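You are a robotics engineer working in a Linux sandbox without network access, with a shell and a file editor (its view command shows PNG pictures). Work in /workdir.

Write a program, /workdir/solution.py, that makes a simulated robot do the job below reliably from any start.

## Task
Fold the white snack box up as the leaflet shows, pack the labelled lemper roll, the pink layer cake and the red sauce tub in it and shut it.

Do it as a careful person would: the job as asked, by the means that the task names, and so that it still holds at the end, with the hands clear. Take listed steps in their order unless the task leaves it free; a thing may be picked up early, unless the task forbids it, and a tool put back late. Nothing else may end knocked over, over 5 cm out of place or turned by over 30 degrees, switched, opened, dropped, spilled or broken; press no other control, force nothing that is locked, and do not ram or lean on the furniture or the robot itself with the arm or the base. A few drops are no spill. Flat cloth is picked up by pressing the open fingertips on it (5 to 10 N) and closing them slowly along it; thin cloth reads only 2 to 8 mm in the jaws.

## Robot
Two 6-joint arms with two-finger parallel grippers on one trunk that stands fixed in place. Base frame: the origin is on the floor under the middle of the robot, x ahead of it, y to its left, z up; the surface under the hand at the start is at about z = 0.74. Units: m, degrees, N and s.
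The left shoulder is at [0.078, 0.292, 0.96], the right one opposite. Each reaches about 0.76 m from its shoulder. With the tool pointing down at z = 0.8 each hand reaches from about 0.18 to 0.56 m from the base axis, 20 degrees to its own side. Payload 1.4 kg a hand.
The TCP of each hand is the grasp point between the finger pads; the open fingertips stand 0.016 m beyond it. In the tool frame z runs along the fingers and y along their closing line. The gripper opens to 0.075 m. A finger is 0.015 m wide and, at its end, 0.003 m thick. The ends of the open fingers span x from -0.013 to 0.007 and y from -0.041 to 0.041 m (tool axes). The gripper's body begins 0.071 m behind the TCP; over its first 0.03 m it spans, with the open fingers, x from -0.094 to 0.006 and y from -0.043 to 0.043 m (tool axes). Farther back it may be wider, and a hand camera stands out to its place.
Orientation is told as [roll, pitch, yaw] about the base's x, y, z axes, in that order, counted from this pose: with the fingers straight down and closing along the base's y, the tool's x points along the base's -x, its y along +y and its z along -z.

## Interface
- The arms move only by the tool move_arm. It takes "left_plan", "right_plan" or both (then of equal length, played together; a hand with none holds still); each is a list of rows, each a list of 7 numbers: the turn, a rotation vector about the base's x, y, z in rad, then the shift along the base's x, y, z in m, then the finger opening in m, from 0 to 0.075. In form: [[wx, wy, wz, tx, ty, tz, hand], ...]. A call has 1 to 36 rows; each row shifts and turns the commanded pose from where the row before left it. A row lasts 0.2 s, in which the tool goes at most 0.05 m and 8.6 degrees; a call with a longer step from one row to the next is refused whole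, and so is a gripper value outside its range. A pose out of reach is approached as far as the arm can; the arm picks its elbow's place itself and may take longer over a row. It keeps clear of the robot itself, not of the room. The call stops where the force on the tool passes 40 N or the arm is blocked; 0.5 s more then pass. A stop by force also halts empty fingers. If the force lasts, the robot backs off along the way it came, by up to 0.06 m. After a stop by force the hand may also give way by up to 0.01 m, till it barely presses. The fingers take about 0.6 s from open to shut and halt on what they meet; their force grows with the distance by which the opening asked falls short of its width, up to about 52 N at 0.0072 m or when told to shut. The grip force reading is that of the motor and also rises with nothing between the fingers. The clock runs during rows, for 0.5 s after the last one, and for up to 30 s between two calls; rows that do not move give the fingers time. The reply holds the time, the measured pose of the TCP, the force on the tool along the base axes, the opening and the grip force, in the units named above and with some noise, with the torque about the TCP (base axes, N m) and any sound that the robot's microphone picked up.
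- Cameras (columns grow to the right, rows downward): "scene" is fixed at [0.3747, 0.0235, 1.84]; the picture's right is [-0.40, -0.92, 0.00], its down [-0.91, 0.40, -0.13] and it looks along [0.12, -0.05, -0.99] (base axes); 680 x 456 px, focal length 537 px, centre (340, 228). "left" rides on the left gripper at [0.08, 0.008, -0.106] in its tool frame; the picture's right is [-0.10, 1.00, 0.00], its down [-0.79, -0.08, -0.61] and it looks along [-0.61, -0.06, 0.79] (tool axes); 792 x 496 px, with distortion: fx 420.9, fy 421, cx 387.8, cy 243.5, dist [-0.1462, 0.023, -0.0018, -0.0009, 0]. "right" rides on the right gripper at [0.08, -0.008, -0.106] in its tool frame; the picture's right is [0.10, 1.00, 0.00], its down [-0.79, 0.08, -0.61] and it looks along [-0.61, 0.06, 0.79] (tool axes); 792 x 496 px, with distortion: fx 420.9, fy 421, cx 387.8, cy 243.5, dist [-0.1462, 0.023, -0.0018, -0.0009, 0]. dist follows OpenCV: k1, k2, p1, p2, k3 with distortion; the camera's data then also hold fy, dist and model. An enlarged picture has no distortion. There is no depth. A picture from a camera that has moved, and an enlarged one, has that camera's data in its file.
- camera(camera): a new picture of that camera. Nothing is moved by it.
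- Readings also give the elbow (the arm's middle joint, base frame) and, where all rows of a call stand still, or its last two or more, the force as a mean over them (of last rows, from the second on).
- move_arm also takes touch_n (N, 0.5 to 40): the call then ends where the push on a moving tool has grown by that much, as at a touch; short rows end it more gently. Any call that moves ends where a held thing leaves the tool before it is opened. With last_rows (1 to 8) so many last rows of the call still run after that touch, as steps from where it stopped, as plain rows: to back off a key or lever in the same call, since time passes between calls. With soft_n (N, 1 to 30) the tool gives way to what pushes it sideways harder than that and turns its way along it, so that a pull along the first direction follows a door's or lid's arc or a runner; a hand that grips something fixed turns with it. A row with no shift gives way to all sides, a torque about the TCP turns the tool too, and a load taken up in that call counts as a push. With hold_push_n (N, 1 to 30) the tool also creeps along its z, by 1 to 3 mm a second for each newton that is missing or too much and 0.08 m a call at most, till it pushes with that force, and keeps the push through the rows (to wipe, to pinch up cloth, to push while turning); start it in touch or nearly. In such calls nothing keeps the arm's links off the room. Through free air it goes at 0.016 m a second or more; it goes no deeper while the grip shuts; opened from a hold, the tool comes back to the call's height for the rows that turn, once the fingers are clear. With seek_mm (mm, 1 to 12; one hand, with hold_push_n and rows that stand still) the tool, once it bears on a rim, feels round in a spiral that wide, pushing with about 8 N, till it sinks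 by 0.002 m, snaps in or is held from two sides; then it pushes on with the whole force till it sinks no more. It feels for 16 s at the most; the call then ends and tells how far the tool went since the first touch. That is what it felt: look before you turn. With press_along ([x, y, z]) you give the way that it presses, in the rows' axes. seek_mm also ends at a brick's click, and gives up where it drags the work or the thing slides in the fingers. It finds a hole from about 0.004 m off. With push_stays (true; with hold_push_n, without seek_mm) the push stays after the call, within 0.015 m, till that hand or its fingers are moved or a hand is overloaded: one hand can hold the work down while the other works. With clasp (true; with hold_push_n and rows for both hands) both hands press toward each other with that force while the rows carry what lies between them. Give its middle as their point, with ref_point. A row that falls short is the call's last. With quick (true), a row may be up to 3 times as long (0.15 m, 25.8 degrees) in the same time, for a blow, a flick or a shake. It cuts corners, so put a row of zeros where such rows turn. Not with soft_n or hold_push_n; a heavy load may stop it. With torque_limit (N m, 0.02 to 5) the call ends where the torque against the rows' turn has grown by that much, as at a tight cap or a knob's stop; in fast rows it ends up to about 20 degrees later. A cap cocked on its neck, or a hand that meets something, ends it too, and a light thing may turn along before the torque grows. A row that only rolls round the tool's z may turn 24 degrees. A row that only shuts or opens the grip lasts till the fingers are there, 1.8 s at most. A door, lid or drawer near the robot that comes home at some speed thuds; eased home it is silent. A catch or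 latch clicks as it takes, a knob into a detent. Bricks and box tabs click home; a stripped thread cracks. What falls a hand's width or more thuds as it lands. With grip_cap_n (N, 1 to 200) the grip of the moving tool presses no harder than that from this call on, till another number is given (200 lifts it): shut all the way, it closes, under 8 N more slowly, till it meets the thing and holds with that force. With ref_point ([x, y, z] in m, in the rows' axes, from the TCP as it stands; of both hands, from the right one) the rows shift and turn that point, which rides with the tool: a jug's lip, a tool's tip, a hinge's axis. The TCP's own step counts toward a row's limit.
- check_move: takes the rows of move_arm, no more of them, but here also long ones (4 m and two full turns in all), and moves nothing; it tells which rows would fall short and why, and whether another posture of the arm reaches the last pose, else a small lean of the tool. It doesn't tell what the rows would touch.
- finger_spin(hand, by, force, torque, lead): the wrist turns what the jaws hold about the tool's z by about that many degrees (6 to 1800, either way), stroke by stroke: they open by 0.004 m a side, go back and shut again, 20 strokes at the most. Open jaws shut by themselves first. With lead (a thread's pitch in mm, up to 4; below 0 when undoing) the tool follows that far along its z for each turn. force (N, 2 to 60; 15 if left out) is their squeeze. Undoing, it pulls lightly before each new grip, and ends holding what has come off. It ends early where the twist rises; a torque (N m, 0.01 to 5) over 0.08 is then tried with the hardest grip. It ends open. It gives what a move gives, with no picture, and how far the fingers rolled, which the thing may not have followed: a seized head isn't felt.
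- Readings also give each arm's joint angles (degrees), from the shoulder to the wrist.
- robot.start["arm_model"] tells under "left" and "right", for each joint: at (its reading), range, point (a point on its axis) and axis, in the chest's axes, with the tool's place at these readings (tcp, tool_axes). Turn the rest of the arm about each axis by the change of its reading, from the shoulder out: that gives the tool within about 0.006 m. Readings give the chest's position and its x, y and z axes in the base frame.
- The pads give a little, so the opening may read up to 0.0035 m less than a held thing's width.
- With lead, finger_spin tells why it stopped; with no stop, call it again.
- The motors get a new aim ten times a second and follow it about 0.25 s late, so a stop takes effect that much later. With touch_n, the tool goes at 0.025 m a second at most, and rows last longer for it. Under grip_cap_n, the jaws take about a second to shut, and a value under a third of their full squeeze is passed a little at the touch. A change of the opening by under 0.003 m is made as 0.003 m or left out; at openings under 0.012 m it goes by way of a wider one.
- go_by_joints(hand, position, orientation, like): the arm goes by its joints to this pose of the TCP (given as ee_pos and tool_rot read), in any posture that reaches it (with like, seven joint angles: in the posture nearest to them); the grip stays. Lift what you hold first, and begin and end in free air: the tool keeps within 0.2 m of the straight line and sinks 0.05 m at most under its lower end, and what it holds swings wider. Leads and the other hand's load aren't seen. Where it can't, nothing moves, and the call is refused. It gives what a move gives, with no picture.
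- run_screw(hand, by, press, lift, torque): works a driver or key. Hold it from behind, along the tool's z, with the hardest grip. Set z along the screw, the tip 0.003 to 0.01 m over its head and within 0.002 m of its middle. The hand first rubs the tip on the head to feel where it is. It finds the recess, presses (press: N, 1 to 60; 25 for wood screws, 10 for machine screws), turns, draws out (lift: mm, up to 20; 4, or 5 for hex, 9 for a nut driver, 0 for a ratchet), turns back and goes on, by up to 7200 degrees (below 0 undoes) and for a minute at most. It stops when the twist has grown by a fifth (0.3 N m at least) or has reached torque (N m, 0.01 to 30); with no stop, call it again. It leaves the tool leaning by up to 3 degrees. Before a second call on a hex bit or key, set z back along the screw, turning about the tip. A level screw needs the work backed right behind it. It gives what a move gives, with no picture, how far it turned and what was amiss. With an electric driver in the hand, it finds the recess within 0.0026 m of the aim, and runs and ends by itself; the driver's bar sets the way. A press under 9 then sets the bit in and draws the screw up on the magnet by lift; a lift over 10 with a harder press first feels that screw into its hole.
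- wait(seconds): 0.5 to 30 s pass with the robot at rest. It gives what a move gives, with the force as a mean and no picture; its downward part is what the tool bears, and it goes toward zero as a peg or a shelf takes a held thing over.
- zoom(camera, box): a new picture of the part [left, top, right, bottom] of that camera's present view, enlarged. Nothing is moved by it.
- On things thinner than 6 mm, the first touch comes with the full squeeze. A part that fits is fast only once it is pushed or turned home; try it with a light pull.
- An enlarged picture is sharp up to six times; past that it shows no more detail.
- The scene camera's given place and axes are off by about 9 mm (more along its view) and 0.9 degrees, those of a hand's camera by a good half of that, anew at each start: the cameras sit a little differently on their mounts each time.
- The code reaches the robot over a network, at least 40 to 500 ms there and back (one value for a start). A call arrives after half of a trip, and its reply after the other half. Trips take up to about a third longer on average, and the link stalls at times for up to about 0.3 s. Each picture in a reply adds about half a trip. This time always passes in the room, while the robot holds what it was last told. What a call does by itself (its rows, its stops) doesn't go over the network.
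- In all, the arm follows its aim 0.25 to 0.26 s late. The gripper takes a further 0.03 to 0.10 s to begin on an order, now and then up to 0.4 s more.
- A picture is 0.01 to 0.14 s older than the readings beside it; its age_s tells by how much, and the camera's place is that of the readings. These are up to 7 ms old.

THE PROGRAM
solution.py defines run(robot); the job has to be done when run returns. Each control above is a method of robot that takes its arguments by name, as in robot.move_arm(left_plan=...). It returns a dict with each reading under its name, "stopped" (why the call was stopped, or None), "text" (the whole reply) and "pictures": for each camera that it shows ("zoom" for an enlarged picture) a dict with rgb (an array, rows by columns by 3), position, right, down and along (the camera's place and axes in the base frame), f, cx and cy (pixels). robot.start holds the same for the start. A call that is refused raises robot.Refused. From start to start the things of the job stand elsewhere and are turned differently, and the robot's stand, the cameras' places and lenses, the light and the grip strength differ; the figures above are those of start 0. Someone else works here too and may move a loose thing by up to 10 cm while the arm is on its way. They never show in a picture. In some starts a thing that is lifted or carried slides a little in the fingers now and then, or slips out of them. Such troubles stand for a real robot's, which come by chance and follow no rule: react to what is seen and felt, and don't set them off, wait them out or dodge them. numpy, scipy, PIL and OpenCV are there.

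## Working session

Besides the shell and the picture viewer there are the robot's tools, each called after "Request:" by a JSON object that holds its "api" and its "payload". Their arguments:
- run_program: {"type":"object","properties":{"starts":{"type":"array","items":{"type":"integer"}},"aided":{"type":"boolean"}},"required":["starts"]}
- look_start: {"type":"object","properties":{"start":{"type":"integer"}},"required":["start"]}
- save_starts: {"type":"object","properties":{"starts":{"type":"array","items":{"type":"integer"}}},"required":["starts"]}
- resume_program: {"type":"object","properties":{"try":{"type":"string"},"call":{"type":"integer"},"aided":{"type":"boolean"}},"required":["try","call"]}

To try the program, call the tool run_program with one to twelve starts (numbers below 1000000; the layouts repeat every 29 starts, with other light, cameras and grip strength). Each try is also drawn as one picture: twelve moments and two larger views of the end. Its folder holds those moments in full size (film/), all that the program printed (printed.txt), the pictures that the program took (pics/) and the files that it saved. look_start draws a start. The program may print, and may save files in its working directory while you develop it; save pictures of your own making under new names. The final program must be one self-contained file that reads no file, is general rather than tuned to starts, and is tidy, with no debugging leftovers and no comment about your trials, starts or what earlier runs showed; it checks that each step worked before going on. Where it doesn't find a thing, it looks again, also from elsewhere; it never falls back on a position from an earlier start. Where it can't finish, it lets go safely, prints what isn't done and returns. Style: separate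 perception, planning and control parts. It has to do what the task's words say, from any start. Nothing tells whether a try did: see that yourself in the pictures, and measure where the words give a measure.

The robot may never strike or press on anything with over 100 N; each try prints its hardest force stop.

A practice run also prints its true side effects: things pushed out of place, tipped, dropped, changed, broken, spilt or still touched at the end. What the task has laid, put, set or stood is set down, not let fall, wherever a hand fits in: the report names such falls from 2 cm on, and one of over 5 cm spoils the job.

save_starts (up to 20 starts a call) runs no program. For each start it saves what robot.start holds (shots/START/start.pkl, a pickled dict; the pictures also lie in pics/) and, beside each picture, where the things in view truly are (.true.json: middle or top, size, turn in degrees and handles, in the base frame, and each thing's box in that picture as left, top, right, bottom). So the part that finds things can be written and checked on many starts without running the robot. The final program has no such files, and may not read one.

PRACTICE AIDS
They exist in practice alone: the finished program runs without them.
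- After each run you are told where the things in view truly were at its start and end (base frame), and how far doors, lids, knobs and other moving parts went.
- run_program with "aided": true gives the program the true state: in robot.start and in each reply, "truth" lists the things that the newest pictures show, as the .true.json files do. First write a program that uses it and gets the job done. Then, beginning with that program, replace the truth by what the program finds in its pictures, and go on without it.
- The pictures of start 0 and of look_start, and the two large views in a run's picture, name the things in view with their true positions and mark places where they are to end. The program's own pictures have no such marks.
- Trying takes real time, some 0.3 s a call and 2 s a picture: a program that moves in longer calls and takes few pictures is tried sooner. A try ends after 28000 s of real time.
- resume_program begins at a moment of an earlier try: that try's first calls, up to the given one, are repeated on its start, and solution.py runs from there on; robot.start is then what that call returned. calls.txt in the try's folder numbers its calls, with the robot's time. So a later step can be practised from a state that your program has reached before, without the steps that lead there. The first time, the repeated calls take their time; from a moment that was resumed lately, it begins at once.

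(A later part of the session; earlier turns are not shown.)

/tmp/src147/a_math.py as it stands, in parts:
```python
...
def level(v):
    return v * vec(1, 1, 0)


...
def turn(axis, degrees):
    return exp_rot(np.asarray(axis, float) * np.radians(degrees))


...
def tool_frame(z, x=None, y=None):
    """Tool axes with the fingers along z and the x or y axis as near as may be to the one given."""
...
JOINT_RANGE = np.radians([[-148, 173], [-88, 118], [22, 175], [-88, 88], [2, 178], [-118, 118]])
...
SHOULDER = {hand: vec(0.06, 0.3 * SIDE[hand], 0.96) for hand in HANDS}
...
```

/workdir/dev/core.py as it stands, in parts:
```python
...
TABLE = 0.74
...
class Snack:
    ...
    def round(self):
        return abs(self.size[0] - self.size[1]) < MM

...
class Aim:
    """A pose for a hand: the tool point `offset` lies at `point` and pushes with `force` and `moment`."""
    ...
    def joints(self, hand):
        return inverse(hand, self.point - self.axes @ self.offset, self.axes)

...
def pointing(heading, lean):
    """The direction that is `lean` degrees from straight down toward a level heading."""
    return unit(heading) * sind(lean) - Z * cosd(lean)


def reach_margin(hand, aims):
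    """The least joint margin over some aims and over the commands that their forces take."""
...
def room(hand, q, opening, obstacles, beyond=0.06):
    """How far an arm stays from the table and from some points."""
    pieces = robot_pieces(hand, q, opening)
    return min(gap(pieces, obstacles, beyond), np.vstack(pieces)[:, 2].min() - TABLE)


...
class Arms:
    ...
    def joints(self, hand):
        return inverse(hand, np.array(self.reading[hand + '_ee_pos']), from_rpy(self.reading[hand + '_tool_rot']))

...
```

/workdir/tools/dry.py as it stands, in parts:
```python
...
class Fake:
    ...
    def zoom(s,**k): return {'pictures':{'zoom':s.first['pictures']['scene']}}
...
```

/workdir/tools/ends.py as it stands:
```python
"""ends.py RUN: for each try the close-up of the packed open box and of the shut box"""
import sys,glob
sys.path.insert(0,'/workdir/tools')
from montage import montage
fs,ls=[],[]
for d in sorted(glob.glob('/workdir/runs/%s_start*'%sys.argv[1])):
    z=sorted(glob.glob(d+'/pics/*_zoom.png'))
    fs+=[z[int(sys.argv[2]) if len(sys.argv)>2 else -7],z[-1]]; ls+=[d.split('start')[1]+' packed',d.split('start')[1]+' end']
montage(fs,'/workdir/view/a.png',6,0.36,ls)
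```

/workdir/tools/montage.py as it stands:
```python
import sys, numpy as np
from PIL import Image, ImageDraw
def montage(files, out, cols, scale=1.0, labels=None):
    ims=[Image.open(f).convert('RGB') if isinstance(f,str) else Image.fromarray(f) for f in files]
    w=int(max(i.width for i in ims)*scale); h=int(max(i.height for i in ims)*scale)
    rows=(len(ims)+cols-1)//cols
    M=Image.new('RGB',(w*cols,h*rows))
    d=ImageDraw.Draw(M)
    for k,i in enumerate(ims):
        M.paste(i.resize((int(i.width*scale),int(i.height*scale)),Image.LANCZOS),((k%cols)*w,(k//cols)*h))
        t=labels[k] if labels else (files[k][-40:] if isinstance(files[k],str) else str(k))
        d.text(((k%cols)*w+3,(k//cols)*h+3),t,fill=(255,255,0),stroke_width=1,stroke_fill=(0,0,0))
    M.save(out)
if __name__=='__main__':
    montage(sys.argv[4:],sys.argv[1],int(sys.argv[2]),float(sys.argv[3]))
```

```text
truly, parts that move: white snack box front wall turns from 90 (shut) to 0 (open) degrees: 0 at the start, -2.6 to 116.6 on the way, 89.2 at the end; white snack box right outer wall turns from 90 (shut) to 0 (open) degrees: 0 at the start, -0.5 to 90.4 on the way, 89.6 at the end; white snack box right front ear turns from 90 (shut) to 0 (open) degrees: -0 at the start, -0 to 91.5 on the way, 89.5 at the end; white snack box left front ear turns from 90 (shut) to 0 (open) degrees: -0 at the start, -0 to 91.6 on the way, 89.5 at the end; white snack box right wall top turns from 90 (shut) to 0 (open) degrees: 0 at the start, 0 to 90.4 on the way, 88 at the end; white snack box left inner wall turns from 90 (shut) to 0 (open) degrees: 0 at the start, 0 to 109.4 on the way, 90 at the end; white snack box back wall turns from 90 (shut) to 0 (open) degrees: -0 at the start, -0 to 138.7 on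 the way, 91.2 at the end; white snack box right back ear turns from 90 (shut) to 0 (open) degrees: 0 at the start, 0 to 114.8 on the way, 89.6 at the end
Trying again: stopped in row 21 (right hand): the force on the tool passed its limit at 40 N (the readings are from after the stop); the commanded pose is now the measured one.
The box is folded, packed and shut.

start 271: the program ran to its end; ended at 773 s after 356 calls; force stops 0; side effects: none; picture: runs/148_start271/film.png
truly, at the start (base frame, m): white snack box middle [0.456, 0.023, 0.741], turned 123.0 degrees; labelled lemper roll middle [0.246, 0.284, 0.757], turned 25.0 degrees; white snack box inside top [0.453, 0.021, 0.743], turned 123.0 degrees; pink layer cake middle [0.537, 0.332, 0.751], turned 115.0 degrees; red sauce tub middle [0.28, -0.288, 0.753], turned 53.0 degrees; white snack box right inner wall middle [0.347, 0.194, 0.741], turned to 0.0 degrees (shut 90.0, open 0.0); white snack box right wall top middle [0.366, 0.164, 0.741], turned to 0.0 degrees (shut 90.0, open 0.0); white snack box right outer wall middle [0.386, 0.134, 0.741], turned to 0.0 degrees (shut 90.0, open 0.0); white snack box right front ear middle [0.468, 0.176, 0.741], turned to -0.0 degrees (shut 90.0, open 0.0); white snack box right back ear middle [0.312, 0.077, 0.741], turned to 0.0 degrees (shut 90.0, open 0.0); white snack box lid middle [0.299, -0.077, 0.741], turned to -0.0 degrees (shut 90.0, open 0.0); white snack box tuck flap middle [0.225, -0.125, 0.741], turned to -0.0 degrees (shut 90.0, open 0.0); white snack box right lid wing middle [0.239, 0.016, 0.741], turned to 0.0 degrees (shut 90.0, open 0.0); white snack box back wall middle [0.377, -0.027, 0.741], turned to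 -0.0 degrees (shut 90.0, open 0.0); white snack box left lid wing middle [0.359, -0.171, 0.741], turned to 0.0 degrees (shut 90.0, open 0.0); white snack box left back ear middle [0.444, -0.13, 0.741], turned to 0.0 degrees (shut 90.0, open 0.0)
truly, at the end (base frame, m): white snack box middle [0.423, 0.014, 0.741], turned -85.0 degrees; white snack box left wall top middle [0.415, 0.108, 0.807], turned to 87.0 degrees (shut 90.0, open 0.0); white snack box right front ear middle [0.396, -0.084, 0.773], turned to 89.5 degrees (shut 90.0, open 0.0); white snack box right wall top middle [0.431, -0.081, 0.807], turned to 88.0 degrees (shut 90.0, open 0.0); white snack box left front ear middle [0.381, 0.106, 0.773], turned to 89.5 degrees (shut 90.0, open 0.0); white snack box left outer wall middle [0.415, 0.112, 0.774], turned to 89.6 degrees (shut 90.0, open 0.0); white snack box right outer wall middle [0.431, -0.085, 0.774], turned to 89.6 degrees (shut 90.0, open 0.0); white snack box left inner wall middle [0.415, 0.105, 0.775], turned to 92.3 degrees (shut 90.0, open 0.0); white snack box right inner wall middle [0.43, -0.078, 0.775], turned to 91.4 degrees (shut 90.0, open 0.0); white snack box left lid wing middle [0.416, 0.1, 0.78], turned to 91.2 degrees (shut 90.0, open 0.0); white snack box right lid wing middle [0.43, -0.073, 0.78], turned to 90.7 degrees (shut 90.0, open 0.0); white snack box front wall middle [0.361, 0.008, 0.774], turned to 89.2 degrees (shut 90.0, open 0.0); white snack box tuck flap middle [0.364, 0.009, 0.773], turned to 88.6 degrees (shut 90.0, open 0.0)
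truly, parts that move: white snack box right inner wall turns from 90 (shut) to 0 (open) degrees: 0 at the start, 0 to 116 on the way, 91.4 at the end; white snack box right wall top turns from 90 (shut) to 0 (open) degrees: 0 at the start, 0 to 90.6 on the way, 88 at the end; white snack box right outer wall turns from 90 (shut) to 0 (open) degrees: 0 at the start, -0.1 to 90.3 on the way, 89.6 at the end; white snack box right front ear turns from 90 (shut) to 0 (open) degrees: -0 at the start, -0 to 91.5 on the way, 89.5 at the end; white snack box right back ear turns from 90 (shut) to 0 (open) degrees: 0 at the start, 0 to 115 on the way, 89.5 at the end; white snack box lid turns from 90 (shut) to 0 (open) degrees: -0 at the start, -4.9 to 91.1 on the way, 91 at the end; white snack box tuck flap turns from 90 (shut) to 0 (open) degrees: -0 at the start, -0 to 135.2 on the way, 88.6 at the end; white snack box right lid wing turns from 90 (shut) to 0 (open) degrees: 0 at the start, 0 to 172 on the way, 90.7 at the end
The box is folded, packed and shut.
```

```bash
cd /workdir; rm -f view/a.png; python3 tools/ends.py 148; python3 - <<'E'
import re
L=[l.split() for l in open('/workdir/runs/148_start270/calls.txt')]
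print(L[0]); 
for a in L:
    if len(a)>4: print(' '.join(a)[:200])
E
ls runs/148_start270/film; grep -c . runs/148_start270/calls.txt; grep -n "go_by" runs/148_start270/calls.txt | tr '\n' ';'
```

```text
['1', '3.0', 's', 'move_arm']
00_0s.png
01_37s.png
02_79s.png
03_115s.png
04_159s.png
05_215s.png
06_283s.png
07_410s.png
08_510s.png
09_605s.png
10_756s.png
11_864s.png
379
5:5 9.2 s go_by_joints;13:13 24.4 s go_by_joints;39:39 65.2 s go_by_joints;64:64 106.3 s go_by_joints;160:160 299.4 s go_by_joints;163:163 306.9 s go_by_joints;286:286 641.6 s go_by_joints;311:311 681.5 s go_by_joints;
```

View /workdir/view/a.png

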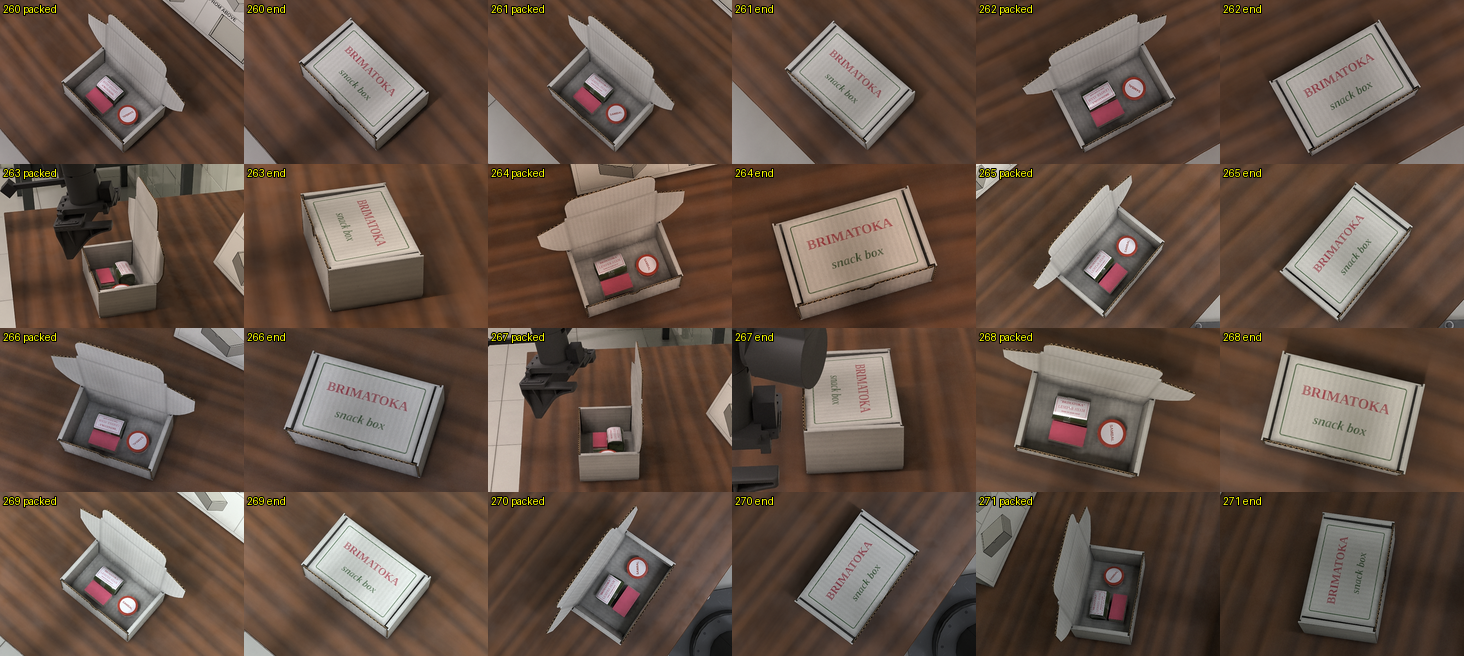

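```bash
cd /workdir; sed -n 138,166p runs/148_start270/calls.txt | tr '\n' ';'; echo; python3 - <<'E'
import sys,glob,json,os
sys.path.insert(0,'tools')
from montage import montage
import numpy as np
from PIL import Image
fs=[]
for s in (263,267):
    r=sorted(glob.glob('runs/148_start%d/pics/*_right.png'%s))+[]
    l=sorted(glob.glob('runs/148_start%d/pics/*_left.png'%s))
    z=sorted(glob.glob('runs/148_start%d/pics/*_zoom.png'%s))
    n=int(os.path.basename(z[-7])[:3])
    fs+=[f for f in sorted(r+l) if int(os.path.basename(f)[:3])<n+3][-3:]
montage(fs,'view/a.png',3,0.5,[f[9:] for f in fs])
print(open(glob.glob('runs/148_start270/pics/*zoom.json')[0]).read()[:600])
print([os.path.basename(f) for f in sorted(glob.glob('runs/148_start270/pics/*.png'))][70:100])
E
```

```text
138 253.5 s move_arm;139 253.9 s camera;140 257.0 s move_arm;141 257.3 s camera;142 261.0 s move_arm;143 261.4 s camera;144 263.7 s move_arm;145 264.0 s camera;146 267.8 s move_arm;147 268.2 s camera;148 272.3 s move_arm;149 272.7 s zoom;150 273.2 s zoom;151 276.9 s move_arm;152 277.3 s zoom;153 280.6 s move_arm;154 283.4 s move_arm;155 283.8 s camera;156 286.9 s move_arm;157 292.2 s move_arm;158 295.3 s move_arm;159 298.4 s move_arm;160 299.4 s go_by_joints;161 302.4 s move_arm;162 305.9 s move_arm;163 306.9 s go_by_joints;164 307.2 s zoom;165 310.9 s move_arm;166 311.3 s zoom;
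{"position": [0.4089, -0.0604, 1.7192], "right": [-0.814, -0.5809, 0.0], "down": [-0.5774, 0.809, -0.1098], "along": [0.0638, -0.0894, -0.994], "f": 864.5, "cx": 430.0, "cy": 94.1, "age_s": 0.095}
['177_zoom.png', '181_left.png', '191_zoom.png', '193_zoom.png', '197_left.png', '204_left.png', '227_zoom.png', '228_zoom.png', '229_zoom.png', '230_zoom.png', '232_zoom.png', '236_zoom.png', '241_zoom.png', '242_zoom.png', '247_left.png', '252_zoom.png', '257_zoom.png', '258_zoom.png', '262_right.png', '263_zoom.png', '267_zoom.png', '268_zoom.png', '286_zoom.png', '306_zoom.png', '307_zoom.png', '309_left.png', '311_left.png', '317_zoom.png', '319_left.png', '320_zoom.png']
```

View /workdir/view/a.png

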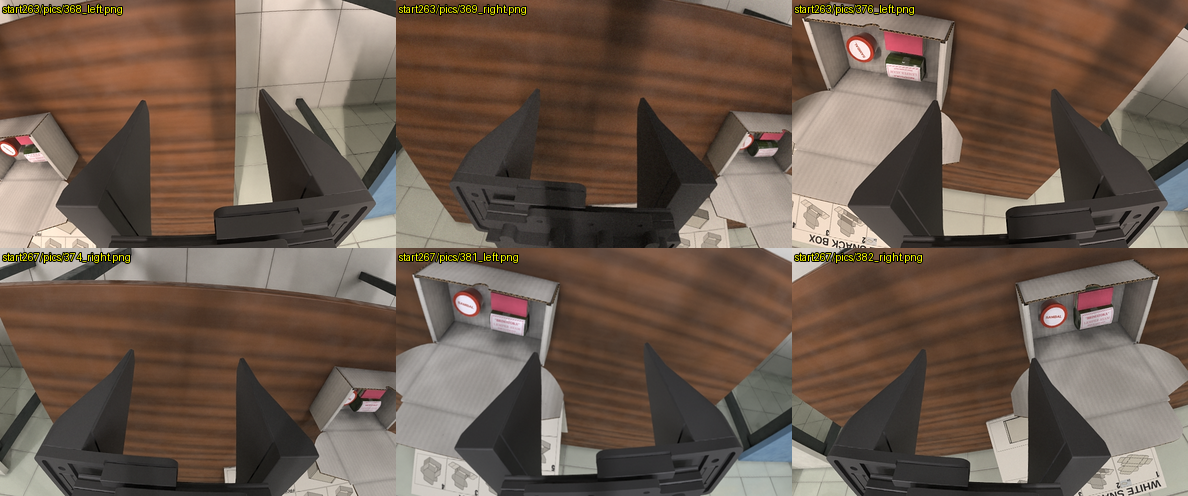

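Request:
{"api": "run_program", "payload": {"starts": [272,273,274,275,285]}}

```text
start 272: the program ran to its end; ended at 735 s after 378 calls; force stops 1, the hardest at 40 N; side effects: none; picture: runs/149_start272/film.png
truly, at the start (base frame, m): white snack box middle [0.472, -0.197, 0.741], turned -94.0 degrees; labelled lemper roll middle [0.706, 0.162, 0.757], turned 50.0 degrees; white snack box inside top [0.476, -0.197, 0.743], turned -94.0 degrees; pink layer cake middle [0.44, 0.25, 0.751], turned 176.0 degrees; red sauce tub middle [0.369, -0.499, 0.753], turned -14.0 degrees; white snack box right front ear middle [0.371, -0.312, 0.741], turned to -0.0 degrees (shut 90.0, open 0.0); white snack box right outer wall middle [0.462, -0.327, 0.741], turned to 0.0 degrees (shut 90.0, open 0.0); white snack box right wall top middle [0.46, -0.363, 0.741], turned to 0.0 degrees (shut 90.0, open 0.0); white snack box right inner wall middle [0.457, -0.398, 0.741], turned to 0.0 degrees (shut 90.0, open 0.0); white snack box front wall middle [0.379, -0.19, 0.741], turned to 0.0 degrees (shut 90.0, open 0.0); white snack box left front ear middle [0.389, -0.068, 0.741], turned to -0.0 degrees (shut 90.0, open 0.0); white snack box right back ear middle [0.555, -0.326, 0.741], turned to 0.0 degrees (shut 90.0, open 0.0); white snack box left inner wall middle [0.487, 0.005, 0.741], turned to 0.0 degrees (shut 90.0, open 0.0); white snack box back wall middle [0.566, -0.204, 0.741], turned to -0.0 degrees (shut 90.0, open 0.0); white snack box left wall top middle [0.485, -0.03, 0.741], turned to 0.0 degrees (shut 90.0, open 0.0); white snack box left outer wall middle [0.482, -0.066, 0.741], turned to 0.0 degrees (shut 90.0, open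 0.0)
truly, at the end (base frame, m): white snack box middle [0.442, 0.008, 0.741], turned -86.0 degrees; white snack box left wall top middle [0.435, 0.103, 0.807], turned to 87.8 degrees (shut 90.0, open 0.0); white snack box right front ear middle [0.414, -0.089, 0.773], turned to 89.5 degrees (shut 90.0, open 0.0); white snack box left front ear middle [0.401, 0.101, 0.773], turned to 89.5 degrees (shut 90.0, open 0.0); white snack box right wall top middle [0.449, -0.087, 0.807], turned to 87.5 degrees (shut 90.0, open 0.0); white snack box left outer wall middle [0.435, 0.106, 0.774], turned to 89.6 degrees (shut 90.0, open 0.0); white snack box right outer wall middle [0.449, -0.09, 0.774], turned to 89.6 degrees (shut 90.0, open 0.0); white snack box left inner wall middle [0.435, 0.099, 0.775], turned to 91.6 degrees (shut 90.0, open 0.0); white snack box left lid wing middle [0.436, 0.094, 0.78], turned to 91.7 degrees (shut 90.0, open 0.0); white snack box right inner wall middle [0.448, -0.083, 0.775], turned to 91.8 degrees (shut 90.0, open 0.0); white snack box right lid wing middle [0.449, -0.078, 0.78], turned to 90.9 degrees (shut 90.0, open 0.0); white snack box front wall middle [0.38, 0.004, 0.774], turned to 89.2 degrees (shut 90.0, open 0.0); white snack box tuck flap middle [0.383, 0.004, 0.773], turned to 88.6 degrees (shut 90.0, open 0.0)
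truly, parts that move: white snack box right front ear turns from 90 (shut) to 0 (open) degrees: -0 at the start, -0 to 91.4 on the way, 89.5 at the end; white snack box right outer wall turns from 90 (shut) to 0 (open) degrees: 0 at the start, 0 to 90.4 on the way, 89.6 at the end; white snack box right wall top turns from 90 (shut) to 0 (open) degrees: 0 at the start, -0.1 to 89.9 on the way, 87.5 at the end; white snack box right inner wall turns from 90 (shut) to 0 (open) degrees: 0 at the start, 0 to 113.7 on the way, 91.8 at the end; white snack box front wall turns from 90 (shut) to 0 (open) degrees: 0 at the start, -4.8 to 117.1 on the way, 89.2 at the end; white snack box left front ear turns from 90 (shut) to 0 (open) degrees: -0 at the start, -0 to 91.1 on the way, 89.5 at the end; white snack box right back ear turns from 90 (shut) to 0 (open) degrees: 0 at the start, -0.3 to 118.3 on the way, 89.5 at the end; white snack box left inner wall turns from 90 (shut) to 0 (open) degrees: 0 at the start, 0 to 109.9 on the way, 91.6 at the end
The box is folded, packed and shut.

start 273: the program ran to its end; ended at 661 s after 340 calls; force stops 1, the hardest at 40 N; side effects: none; picture: runs/149_start273/film.png
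truly, at the start (base frame, m): white snack box middle [0.41, -0.198, 0.741], turned -49.0 degrees; labelled lemper roll middle [0.492, 0.176, 0.757], turned -26.0 degrees; white snack box inside top [0.413, -0.196, 0.743], turned -49.0 degrees; pink layer cake middle [0.258, 0.075, 0.751], turned 73.0 degrees; red sauce tub middle [0.314, -0.522, 0.753], turned 105.0 degrees; white snack box left inner wall middle [0.277, -0.046, 0.741], turned to 0.0 degrees (shut 90.0, open 0.0); white snack box front wall middle [0.339, -0.26, 0.741], turned to 0.0 degrees (shut 90.0, open 0.0); white snack box left wall top middle [0.3, -0.073, 0.741], turned to 0.0 degrees (shut 90.0, open 0.0); white snack box left outer wall middle [0.324, -0.1, 0.741], turned to 0.0 degrees (shut 90.0, open 0.0); white snack box left front ear middle [0.26, -0.167, 0.741], turned to -0.0 degrees (shut 90.0, open 0.0); white snack box left back ear middle [0.399, -0.045, 0.741], turned to 0.0 degrees (shut 90.0, open 0.0); white snack box right front ear middle [0.42, -0.352, 0.741], turned to -0.0 degrees (shut 90.0, open 0.0); white snack box left lid wing middle [0.478, 0.008, 0.741], turned to 0.0 degrees (shut 90.0, open 0.0); white snack box right outer wall middle [0.496, -0.297, 0.741], turned to 0.0 degrees (shut 90.0, open 0.0); white snack box back wall middle [0.481, -0.137, 0.741], turned to -0.0 degrees (shut 90.0, open 0.0); white snack box right wall top middle [0.519, -0.324, 0.741], turned to 0.0 degrees (shut 90.0, open 0.0)
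truly, at the end (base frame, m): white snack box middle [0.433, 0.003, 0.741], turned -89.0 degrees; white snack box left wall top middle [0.431, 0.098, 0.807], turned to 87.8 degrees (shut 90.0, open 0.0); white snack box left outer wall middle [0.431, 0.101, 0.774], turned to 89.6 degrees (shut 90.0, open 0.0); white snack box left inner wall middle [0.431, 0.094, 0.775], turned to 91.6 degrees (shut 90.0, open 0.0); white snack box right wall top middle [0.435, -0.093, 0.807], turned to 88.6 degrees (shut 90.0, open 0.0); white snack box right front ear middle [0.4, -0.093, 0.773], turned to 89.5 degrees (shut 90.0, open 0.0); white snack box left lid wing middle [0.432, 0.089, 0.78], turned to 90.9 degrees (shut 90.0, open 0.0); white snack box right outer wall middle [0.435, -0.096, 0.774], turned to 89.6 degrees (shut 90.0, open 0.0); white snack box right inner wall middle [0.435, -0.089, 0.775], turned to 90.7 degrees (shut 90.0, open 0.0); white snack box right lid wing middle [0.435, -0.084, 0.78], turned to 91.8 degrees (shut 90.0, open 0.0); white snack box front wall middle [0.371, 0.001, 0.774], turned to 89.2 degrees (shut 90.0, open 0.0); white snack box tuck flap middle [0.374, 0.002, 0.773], turned to 88.6 degrees (shut 90.0, open 0.0); white snack box lid middle [0.433, 0.003, 0.804], turned to 91.0 degrees (shut 90.0, open 0.0)
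truly, parts that move: white snack box left inner wall turns from 90 (shut) to 0 (open) degrees: 0 at the start, 0 to 121.5 on the way, 91.6 at the end; white snack box front wall turns from 90 (shut) to 0 (open) degrees: 0 at the start, -2.5 to 117.3 on the way, 89.2 at the end; white snack box left wall top turns from 90 (shut) to 0 (open) degrees: 0 at the start, 0 to 90 on the way, 87.8 at the end; white snack box left outer wall turns from 90 (shut) to 0 (open) degrees: 0 at the start, -0.7 to 90.4 on the way, 89.6 at the end; white snack box left front ear turns from 90 (shut) to 0 (open) degrees: -0 at the start, -0 to 91.7 on the way, 89.5 at the end; white snack box left back ear turns from 90 (shut) to 0 (open) degrees: 0 at the start, -1.1 to 115.1 on the way, 89.6 at the end; white snack box right front ear turns from 90 (shut) to 0 (open) degrees: -0 at the start, -0.4 to 91.4 on the way, 89.5 at the end; white snack box left lid wing turns from 90 (shut) to 0 (open) degrees: 0 at the start, 0 to 172 on the way, 90.9 at the end
The box is folded, packed and shut.

start 274: the program ran to its end; ended at 798 s after 381 calls; force stops 0; side effects: none; picture: runs/149_start274/film.png
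truly, at the start (base frame, m): white snack box middle [0.355, -0.19, 0.741], turned -180.0 degrees; labelled lemper roll middle [0.569, 0.079, 0.757], turned -8.0 degrees; white snack box inside top [0.355, -0.194, 0.743], turned -180.0 degrees; pink layer cake middle [0.422, 0.215, 0.751], turned -25.0 degrees; red sauce tub middle [0.399, -0.62, 0.753], turned -3.0 degrees; white snack box lid middle [0.355, -0.376, 0.741], turned to -0.0 degrees (shut 90.0, open 0.0); white snack box back wall middle [0.355, -0.284, 0.741], turned to -0.0 degrees (shut 90.0, open 0.0); white snack box right lid wing middle [0.244, -0.377, 0.741], turned to 0.0 degrees (shut 90.0, open 0.0); white snack box right back ear middle [0.232, -0.283, 0.741], turned to 0.0 degrees (shut 90.0, open 0.0); white snack box left lid wing middle [0.466, -0.377, 0.741], turned to 0.0 degrees (shut 90.0, open 0.0); white snack box tuck flap middle [0.355, -0.465, 0.741], turned to -0.0 degrees (shut 90.0, open 0.0); white snack box left back ear middle [0.477, -0.283, 0.741], turned to 0.0 degrees (shut 90.0, open 0.0); white snack box right front ear middle [0.232, -0.097, 0.741], turned to -0.0 degrees (shut 90.0, open 0.0); white snack box front wall middle [0.355, -0.096, 0.741], turned to 0.0 degrees (shut 90.0, open 0.0); white snack box right outer wall middle [0.224, -0.19, 0.741], turned to -0.0 degrees (shut 90.0, open 0.0); white snack box left outer wall middle [0.486, -0.19, 0.741], turned to 0.0 degrees (shut 90.0, open 0.0)
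truly, at the end (base frame, m): white snack box middle [0.429, 0.017, 0.741], turned -86.0 degrees; white snack box left wall top middle [0.423, 0.112, 0.807], turned to 88.4 degrees (shut 90.0, open 0.0); white snack box right wall top middle [0.435, -0.078, 0.807], turned to 88.1 degrees (shut 90.0, open 0.0); white snack box left outer wall middle [0.423, 0.115, 0.774], turned to 89.6 degrees (shut 90.0, open 0.0); white snack box left inner wall middle [0.423, 0.108, 0.775], turned to 90.9 degrees (shut 90.0, open 0.0); white snack box left lid wing middle [0.424, 0.103, 0.78], turned to 92.2 degrees (shut 90.0, open 0.0); white snack box right outer wall middle [0.435, -0.082, 0.774], turned to 89.6 degrees (shut 90.0, open 0.0); white snack box right inner wall middle [0.435, -0.074, 0.775], turned to 91.3 degrees (shut 90.0, open 0.0); white snack box right lid wing middle [0.435, -0.069, 0.78], turned to 91.9 degrees (shut 90.0, open 0.0); white snack box front wall middle [0.367, 0.013, 0.774], turned to 89.2 degrees (shut 90.0, open 0.0); white snack box tuck flap middle [0.37, 0.013, 0.773], turned to 88.6 degrees (shut 90.0, open 0.0)
truly, parts that move: white snack box lid turns from 90 (shut) to 0 (open) degrees: -0 at the start, -4.4 to 91.1 on the way, 91.1 at the end; white snack box back wall turns from 90 (shut) to 0 (open) degrees: -0 at the start, -0 to 138.9 on the way, 91.2 at the end; white snack box right lid wing turns from 90 (shut) to 0 (open) degrees: 0 at the start, 0 to 172 on the way, 91.9 at the end; white snack box right back ear turns from 90 (shut) to 0 (open) degrees: 0 at the start, 0 to 117 on the way, 89.5 at the end; white snack box left lid wing turns from 90 (shut) to 0 (open) degrees: 0 at the start, 0 to 172 on the way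, 92.2 at the end; white snack box tuck flap turns from 90 (shut) to 0 (open) degrees: -0 at the start, -0 to 133 on the way, 88.6 at the end; white snack box left back ear turns from 90 (shut) to 0 (open) degrees: 0 at the start, -2.6 to 108.4 on the way, 89.6 at the end; white snack box right front ear turns from 90 (shut) to 0 (open) degrees: -0 at the start, -0 to 93.5 on the way, 89.5 at the end
The box is folded, packed and shut.

start 275: the program ran to its end; ended at 838 s after 383 calls; force stops 1, the hardest at 40 N; side effects: none; picture: runs/149_start275/film.png
truly, at the start (base frame, m): white snack box middle [0.368, 0.118, 0.741], turned -148.0 degrees; labelled lemper roll middle [0.306, 0.317, 0.757], turned -152.0 degrees; white snack box inside top [0.37, 0.115, 0.743], turned -148.0 degrees; pink layer cake middle [0.443, 0.348, 0.751], turned -47.0 degrees; red sauce tub middle [0.418, -0.27, 0.753], turned -20.0 degrees; white snack box right back ear middle [0.315, -0.026, 0.741], turned to 0.0 degrees (shut 90.0, open 0.0); white snack box right outer wall middle [0.258, 0.048, 0.741], turned to -0.0 degrees (shut 90.0, open 0.0); white snack box right wall top middle [0.227, 0.029, 0.741], turned to -0.0 degrees (shut 90.0, open 0.0); white snack box right inner wall middle [0.198, 0.01, 0.741], turned to -0.0 degrees (shut 90.0, open 0.0); white snack box right lid wing middle [0.375, -0.1, 0.741], turned to 0.0 degrees (shut 90.0, open 0.0); white snack box right front ear middle [0.215, 0.131, 0.741], turned to -0.0 degrees (shut 90.0, open 0.0); white snack box back wall middle [0.419, 0.039, 0.741], turned to -0.0 degrees (shut 90.0, open 0.0); white snack box front wall middle [0.318, 0.197, 0.741], turned to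 0.0 degrees (shut 90.0, open 0.0); white snack box lid middle [0.468, -0.039, 0.741], turned to -0.0 degrees (shut 90.0, open 0.0); white snack box left front ear middle [0.422, 0.262, 0.741], turned to -0.0 degrees (shut 90.0, open 0.0); white snack box left outer wall middle [0.479, 0.188, 0.741], turned to 0.0 degrees (shut 90.0, open 0.0)
truly, at the end (base frame, m): white snack box middle [0.428, 0.007, 0.741], turned -87.0 degrees; white snack box right wall top middle [0.433, -0.088, 0.807], turned to 87.9 degrees (shut 90.0, open 0.0); white snack box left wall top middle [0.424, 0.102, 0.807], turned to 88.5 degrees (shut 90.0, open 0.0); white snack box right front ear middle [0.399, -0.089, 0.773], turned to 89.5 degrees (shut 90.0, open 0.0); white snack box right outer wall middle [0.433, -0.091, 0.774], turned to 89.6 degrees (shut 90.0, open 0.0); white snack box left outer wall middle [0.424, 0.106, 0.774], turned to 89.6 degrees (shut 90.0, open 0.0); white snack box right inner wall middle [0.433, -0.084, 0.775], turned to 91.4 degrees (shut 90.0, open 0.0); white snack box left inner wall middle [0.424, 0.099, 0.775], turned to 90.9 degrees (shut 90.0, open 0.0); white snack box right lid wing middle [0.433, -0.078, 0.78], turned to 93.9 degrees (shut 90.0, open 0.0); white snack box left lid wing middle [0.425, 0.093, 0.78], turned to 92.7 degrees (shut 90.0, open 0.0); white snack box front wall middle [0.367, 0.004, 0.774], turned to 89.2 degrees (shut 90.0, open 0.0); white snack box tuck flap middle [0.37, 0.004, 0.773], turned to 88.6 degrees (shut 90.0, open 0.0)
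truly, parts that move: white snack box right back ear turns from 90 (shut) to 0 (open) degrees: 0 at the start, 0 to 118.2 on the way, 89.5 at the end; white snack box right outer wall turns from 90 (shut) to 0 (open) degrees: -0 at the start, -0 to 90.3 on the way, 89.6 at the end; white snack box right wall top turns from 90 (shut) to 0 (open) degrees: -0 at the start, -0 to 90.2 on the way, 87.9 at the end; white snack box right inner wall turns from 90 (shut) to 0 (open) degrees: -0 at the start, -0 to 114.3 on the way, 91.4 at the end; white snack box right lid wing turns from 90 (shut) to 0 (open) degrees: 0 at the start, 0 to 172 on the way, 93.9 at the end; white snack box right front ear turns from 90 (shut) to 0 (open) degrees: -0 at the start, -0 to 91.3 on the way, 89.5 at the end; white snack box back wall turns from 90 (shut) to 0 (open) degrees: -0 at the start, -0 to 138.9 on the way, 91.1 at the end; white snack box front wall turns from 90 (shut) to 0 (open) degrees: 0 at the start, -4.3 to 116.8 on the way, 89.2 at the end
Trying again: stopped in row 5 (left hand): the force on the tool passed its limit at 40 N (the readings are from after the stop); the commanded pose is now the measured one.
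The box is folded, packed and shut.

start 285: the program ran to its end; ended at 136 s after 141 calls; force stops 0; side effects: none; picture: runs/149_start285/film.png
truly, at the start (base frame, m): white snack box middle [0.46, -0.228, 0.741], turned -72.0 degrees; labelled lemper roll middle [0.509, 0.155, 0.757], turned 0.0 degrees; white snack box inside top [0.464, -0.226, 0.743], turned -72.0 degrees; pink layer cake middle [0.685, 0.034, 0.751], turned -47.0 degrees; red sauce tub middle [0.491, -0.54, 0.753], turned 104.0 degrees; white snack box front wall middle [0.371, -0.257, 0.741], turned to 0.0 degrees (shut 90.0, open 0.0); white snack box right front ear middle [0.41, -0.373, 0.741], turned to -0.0 degrees (shut 90.0, open 0.0); white snack box left front ear middle [0.334, -0.14, 0.741], turned to -0.0 degrees (shut 90.0, open 0.0); white snack box right outer wall middle [0.501, -0.352, 0.741], turned to 0.0 degrees (shut 90.0, open 0.0); white snack box right wall top middle [0.512, -0.386, 0.741], turned to 0.0 degrees (shut 90.0, open 0.0); white snack box left outer wall middle [0.42, -0.103, 0.741], turned to 0.0 degrees (shut 90.0, open 0.0); white snack box right inner wall middle [0.523, -0.42, 0.741], turned to 0.0 degrees (shut 90.0, open 0.0); white snack box left wall top middle [0.409, -0.069, 0.741], turned to 0.0 degrees (shut 90.0, open 0.0); white snack box back wall middle [0.55, -0.199, 0.741], turned to -0.0 degrees (shut 90.0, open 0.0); white snack box right back ear middle [0.586, -0.316, 0.741], turned to 0.0 degrees (shut 90.0, open 0.0); white snack box left inner wall middle [0.398, -0.035, 0.741], turned to 0.0 degrees (shut 90.0, open 0.0)
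truly, at the end (base frame, m): white snack box middle [0.46, -0.228, 0.741], turned -72.0 degrees; labelled lemper roll middle [0.56, 0.348, 0.757], turned 6.0 degrees; white snack box inside top [0.464, -0.226, 0.743], turned -72.0 degrees; pink layer cake middle [0.759, 0.011, 0.751], turned -50.0 degrees; white snack box right front ear middle [0.41, -0.373, 0.741], turned to -0.0 degrees (shut 90.0, open 0.0); white snack box front wall middle [0.371, -0.257, 0.741], turned to 0.0 degrees (shut 90.0, open 0.0); white snack box right outer wall middle [0.501, -0.352, 0.741], turned to 0.0 degrees (shut 90.0, open 0.0); white snack box right wall top middle [0.512, -0.386, 0.741], turned to 0.0 degrees (shut 90.0, open 0.0); white snack box right inner wall middle [0.523, -0.42, 0.741], turned to 0.0 degrees (shut 90.0, open 0.0); white snack box left front ear middle [0.334, -0.14, 0.741], turned to -0.0 degrees (shut 90.0, open 0.0); white snack box right back ear middle [0.586, -0.316, 0.741], turned to 0.0 degrees (shut 90.0, open 0.0); white snack box left outer wall middle [0.42, -0.103, 0.741], turned to 0.0 degrees (shut 90.0, open 0.0); white snack box back wall middle [0.55, -0.199, 0.741], turned to -0.0 degrees (shut 90.0, open 0.0); white snack box left wall top middle [0.409, -0.069, 0.741], turned to 0.0 degrees (shut 90.0, open 0.0); white snack box left inner wall middle [0.398, -0.035, 0.741], turned to 0.0 degrees (shut 90.0, open 0.0); white snack box left back ear middle [0.511, -0.083, 0.741], turned to 0.0 degrees (shut 90.0, open 0.0)
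truly, parts that move: white snack box front wall turns from 90 (shut) to 0 (open) degrees: 0 at the start, 0 to 0 on the way, 0 at the end; white snack box right front ear turns from 90 (shut) to 0 (open) degrees: -0 at the start, -0 to -0 on the way, -0 at the end; white snack box left front ear turns from 90 (shut) to 0 (open) degrees: -0 at the start, -0 to -0 on the way, -0 at the end; white snack box right outer wall turns from 90 (shut) to 0 (open) degrees: 0 at the start, 0 to 0 on the way, 0 at the end; white snack box right wall top turns from 90 (shut) to 0 (open) degrees: 0 at the start, 0 to 0 on the way, 0 at the end; white snack box left outer wall turns from 90 (shut) to 0 (open) degrees: 0 at the start, 0 to 0 on the way, 0 at the end; white snack box right inner wall turns from 90 (shut) to 0 (open) degrees: 0 at the start, 0 to 0 on the way, 0 at the end; white snack box left wall top turns from 90 (shut) to 0 (open) degrees: 0 at the start, 0 to 0 on the way, 0 at the end
Trying again: the layer cake is not where it was.
Trying again: the layer cake cannot be moved aside.
Trying again: the layer cake cannot be moved aside.
Trying again: the layer cake cannot be moved aside.
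Trying again: the layer cake cannot be moved aside.
Trying again: the layer cake cannot be moved aside.
Trying again: the layer cake cannot be moved aside.
Trying again: the layer cake cannot be moved aside.
Trying again: the layer cake cannot be moved aside.
Trying again: the layer cake cannot be moved aside.
Trying again: the layer cake cannot be moved aside.
Trying again: the layer cake cannot be moved aside.
Trying again: the layer cake cannot be moved aside.
Trying again: the layer cake cannot be moved aside.
Trying again: the layer cake cannot be moved aside.
Trying again: the layer cake cannot be moved aside.
Trying again: the layer cake cannot be moved aside.
Trying again: the layer cake cannot be moved aside.
Trying again: the layer cake cannot be moved aside.
Trying again: the layer cake cannot be moved aside.
Trying again: the layer cake cannot be moved aside.
Trying again: the layer cake cannot be moved aside.
Trying again: the layer cake cannot be moved aside.
Trying again: the layer cake cannot be moved aside.
Gave up: the layer cake cannot be moved aside. Not done: lay the blank out; raise the front and back walls; fold a back ear in; fold a front ear in; fold a back ear in; fold a front ear in; set the back wall upright; roll the first side wall in; roll the second side wall in; let the box go; pack the lemper roll; pack the layer cake; pack the sauce tub; bend the tuck flap; bend the right wing; bend the left wing; shut the lid.
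```

```bash
cd /workdir; rm -f view/a.png; python3 - <<'E'
import sys,glob
sys.path.insert(0,'tools')
from montage import montage
fs,ls=[],[]
for s in (272,273,274,275):
    z=sorted(glob.glob('runs/149_start%d/pics/*_zoom.png'%s)); fs+=[z[-7],z[-1]]; ls+=['%d packed'%s,'%d end'%s]
l=sorted(glob.glob('runs/149_start285/pics/*_left.png')); fs+=[l[-1],sorted(glob.glob('runs/149_start285/pics/*_scene.png'))[-1]]; ls+=['285 left','285 scene']
montage(fs,'view/a.png',5,0.36,ls)
E
cat > /tmp/mr.py <<'E'
import sys; sys.path.insert(0,'/workdir/dev')
from H import *
print(np.degrees(JOINT_RANGE).round())
hand='left'; obs=np.array([[2.,2,2]])
for brg in (-22,0):
  out=turn(Z,brg)@X
  for lean in (52,58,61,64,67,70):
    row=[]
    for side in (1,-1):
      for roll in (0,15,30):
        ax=tool_frame(pointing(out,lean),x=side*np.cross(out,Z))
        if roll: ax=max((turn(ax[:,2],s*roll)@ax for s in (1,-1)),key=lambda R:-R[2,0])
        best={}
        for d in np.arange(0.66,0.82,0.002):
            a=Aim(level(SHOULDER[hand])+d*out+(TABLE+0.022)*Z,ax,0.0); m=reach_margin(hand,[a])
            for t in (12,5,1):
                if m>t: best[t]=(d,room(hand,a.joints(hand),0,obs))
        row.append('s%d r%d '%(side,roll)+'/'.join('%.0f'%(v[0]*1e3) for v in best.values())+' c%.0f'%(best[5][1]*1e3 if 5 in best else -99))
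    print(brg,lean,' | '.join(row))
E
python3 /tmp/mr.py; grep -n "def joint_margin" -A8 src/a_math.py; grep -n "def inverse" -A26 src/a_math.py
```

```text
[[-148.  173.]
 [ -88.  118.]
 [  22.  175.]
 [ -88.   88.]
 [   2.  178.]
 [-118.  118.]]
-22 52 s1 r0 726/730/732 c20 | s1 r15 720/724/726 c19 | s1 r30 714/718/720 c18 | s-1 r0 726/730/732 c20 | s-1 r15 720/724/726 c19 | s-1 r30 714/718/720 c18
-22 58 s1 r0 738/744/746 c20 | s1 r15 734/738/740 c18 | s1 r30 730/734/736 c17 | s-1 r0 738/744/746 c20 | s-1 r15 734/738/740 c18 | s-1 r30 730/734/736 c17
-22 61 s1 r0 744/748/750 c20 | s1 r15 740/744/746 c18 | s1 r30 736/742/742 c14 | s-1 r0 744/748/750 c20 | s-1 r15 740/744/746 c18 | s-1 r30 736/742/742 c14
-22 64 s1 r0 748/754/754 c15 | s1 r15 746/750/752 c15 | s1 r30 742/748/748 c7 | s-1 r0 748/754/754 c15 | s-1 r15 746/750/752 c15 | s-1 r30 742/748/748 c7
-22 67 s1 r0 752/756/758 c10 | s1 r15 750/754/756 c10 | s1 r30 748/752/754 c-1 | s-1 r0 752/756/758 c10 | s-1 r15 750/754/756 c10 | s-1 r30 748/752/754 c-1
-22 70 s1 r0 754/758/760 c5 | s1 r15 752/758/760 c5 | s1 r30 752/756/758 c-8 | s-1 r0 754/758/760 c5 | s-1 r15 752/758/760 c5 | s-1 r30 752/756/758 c-8
0 52 s1 r0 726/730/732 c20 | s1 r15 720/724/726 c19 | s1 r30 714/718/720 c18 | s-1 r0 726/730/732 c20 | s-1 r15 720/724/726 c19 | s-1 r30 714/718/720 c18
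0 58 s1 r0 738/744/746 c20 | s1 r15 734/738/740 c18 | s1 r30 730/734/736 c17 | s-1 r0 738/744/746 c20 | s-1 r15 734/738/740 c18 | s-1 r30 730/734/736 c17
0 61 s1 r0 744/748/750 c20 | s1 r15 740/744/746 c18 | s1 r30 736/742/742 c14 | s-1 r0 744/748/750 c20 | s-1 r15 740/744/746 c18 | s-1 r30 736/742/742 c14
0 64 s1 r0 748/754/754 c15 | s1 r15 746/750/752 c15 | s1 r30 742/748/748 c7 | s-1 r0 748/754/754 c15 | s-1 r15 746/750/752 c15 | s-1 r30 742/748/748 c7
0 67 s1 r0 752/756/758 c10 | s1 r15 750/754/756 c10 | s1 r30 748/752/754 c-1 | s-1 r0 752/756/758 c10 | s-1 r15 750/754/756 c10 | s-1 r30 748/752/754 c-1
0 70 s1 r0 754/758/760 c5 | s1 r15 752/758/760 c5 | s1 r30 752/756/758 c-8 | s-1 r0 754/758/760 c5 | s-1 r15 752/758/760 c5 | s-1 r30 752/756/758 c-8
159:def joint_margin(q):
160-    """Degrees left to the nearest joint limit; below zero out of reach."""
161-    if q is None:
162-        return -99.0
163-    return np.degrees(min((q - JOINT_RANGE[:, 0]).min(), (JOINT_RANGE[:, 1] - q).min()))
137:def inverse(hand, p, R):
138-    s = SIDE[hand]
139-    w = p - R @ WRIST_TO_TCP - SHOULDER[hand]
140-    yaw = np.arctan2(w[1], w[0])
141-    M = rot_z(-yaw) @ R
142-    swing = -np.arcsin(np.clip(M[1, 2], -1, 1))
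143-    pitch = np.arctan2(M[0, 2], M[2, 2])
144-    if pitch < -1.0:
145-        pitch += 2 * np.pi
146-    N = rot_x(-swing) @ rot_y(-pitch) @ M
147-    out = np.hypot(w[0], w[1]) - 0.02 - WRIST * np.sin(pitch)
148-    up = w[2] - WRIST * np.cos(pitch)
149-    c = (out ** 2 + up ** 2 - UPPER_ARM ** 2 - FOREARM ** 2) / (2 * UPPER_ARM * FOREARM)
150-    if abs(c) > 1:
151-        return None
152-    bend = np.arccos(c)
153-    shoulder = np.arctan2(out, up) - np.arctan2(FOREARM * np.sin(bend), UPPER_ARM + FOREARM * c)
154-    elbow = bend + FOREARM_BEND
155-    return vec(-s * yaw, shoulder, elbow, pitch - shoulder - elbow, np.pi / 2 - s * swing,
156-               -s * np.arctan2(N[1, 0], N[0, 0]))
157-
158-
159-def joint_margin(q):
160-    """Degrees left to the nearest joint limit; below zero out of reach."""
161-    if q is None:
162-        return -99.0
163-    return np.degrees(min((q - JOINT_RANGE[:, 0]).min(), (JOINT_RANGE[:, 1] - q).min()))
```

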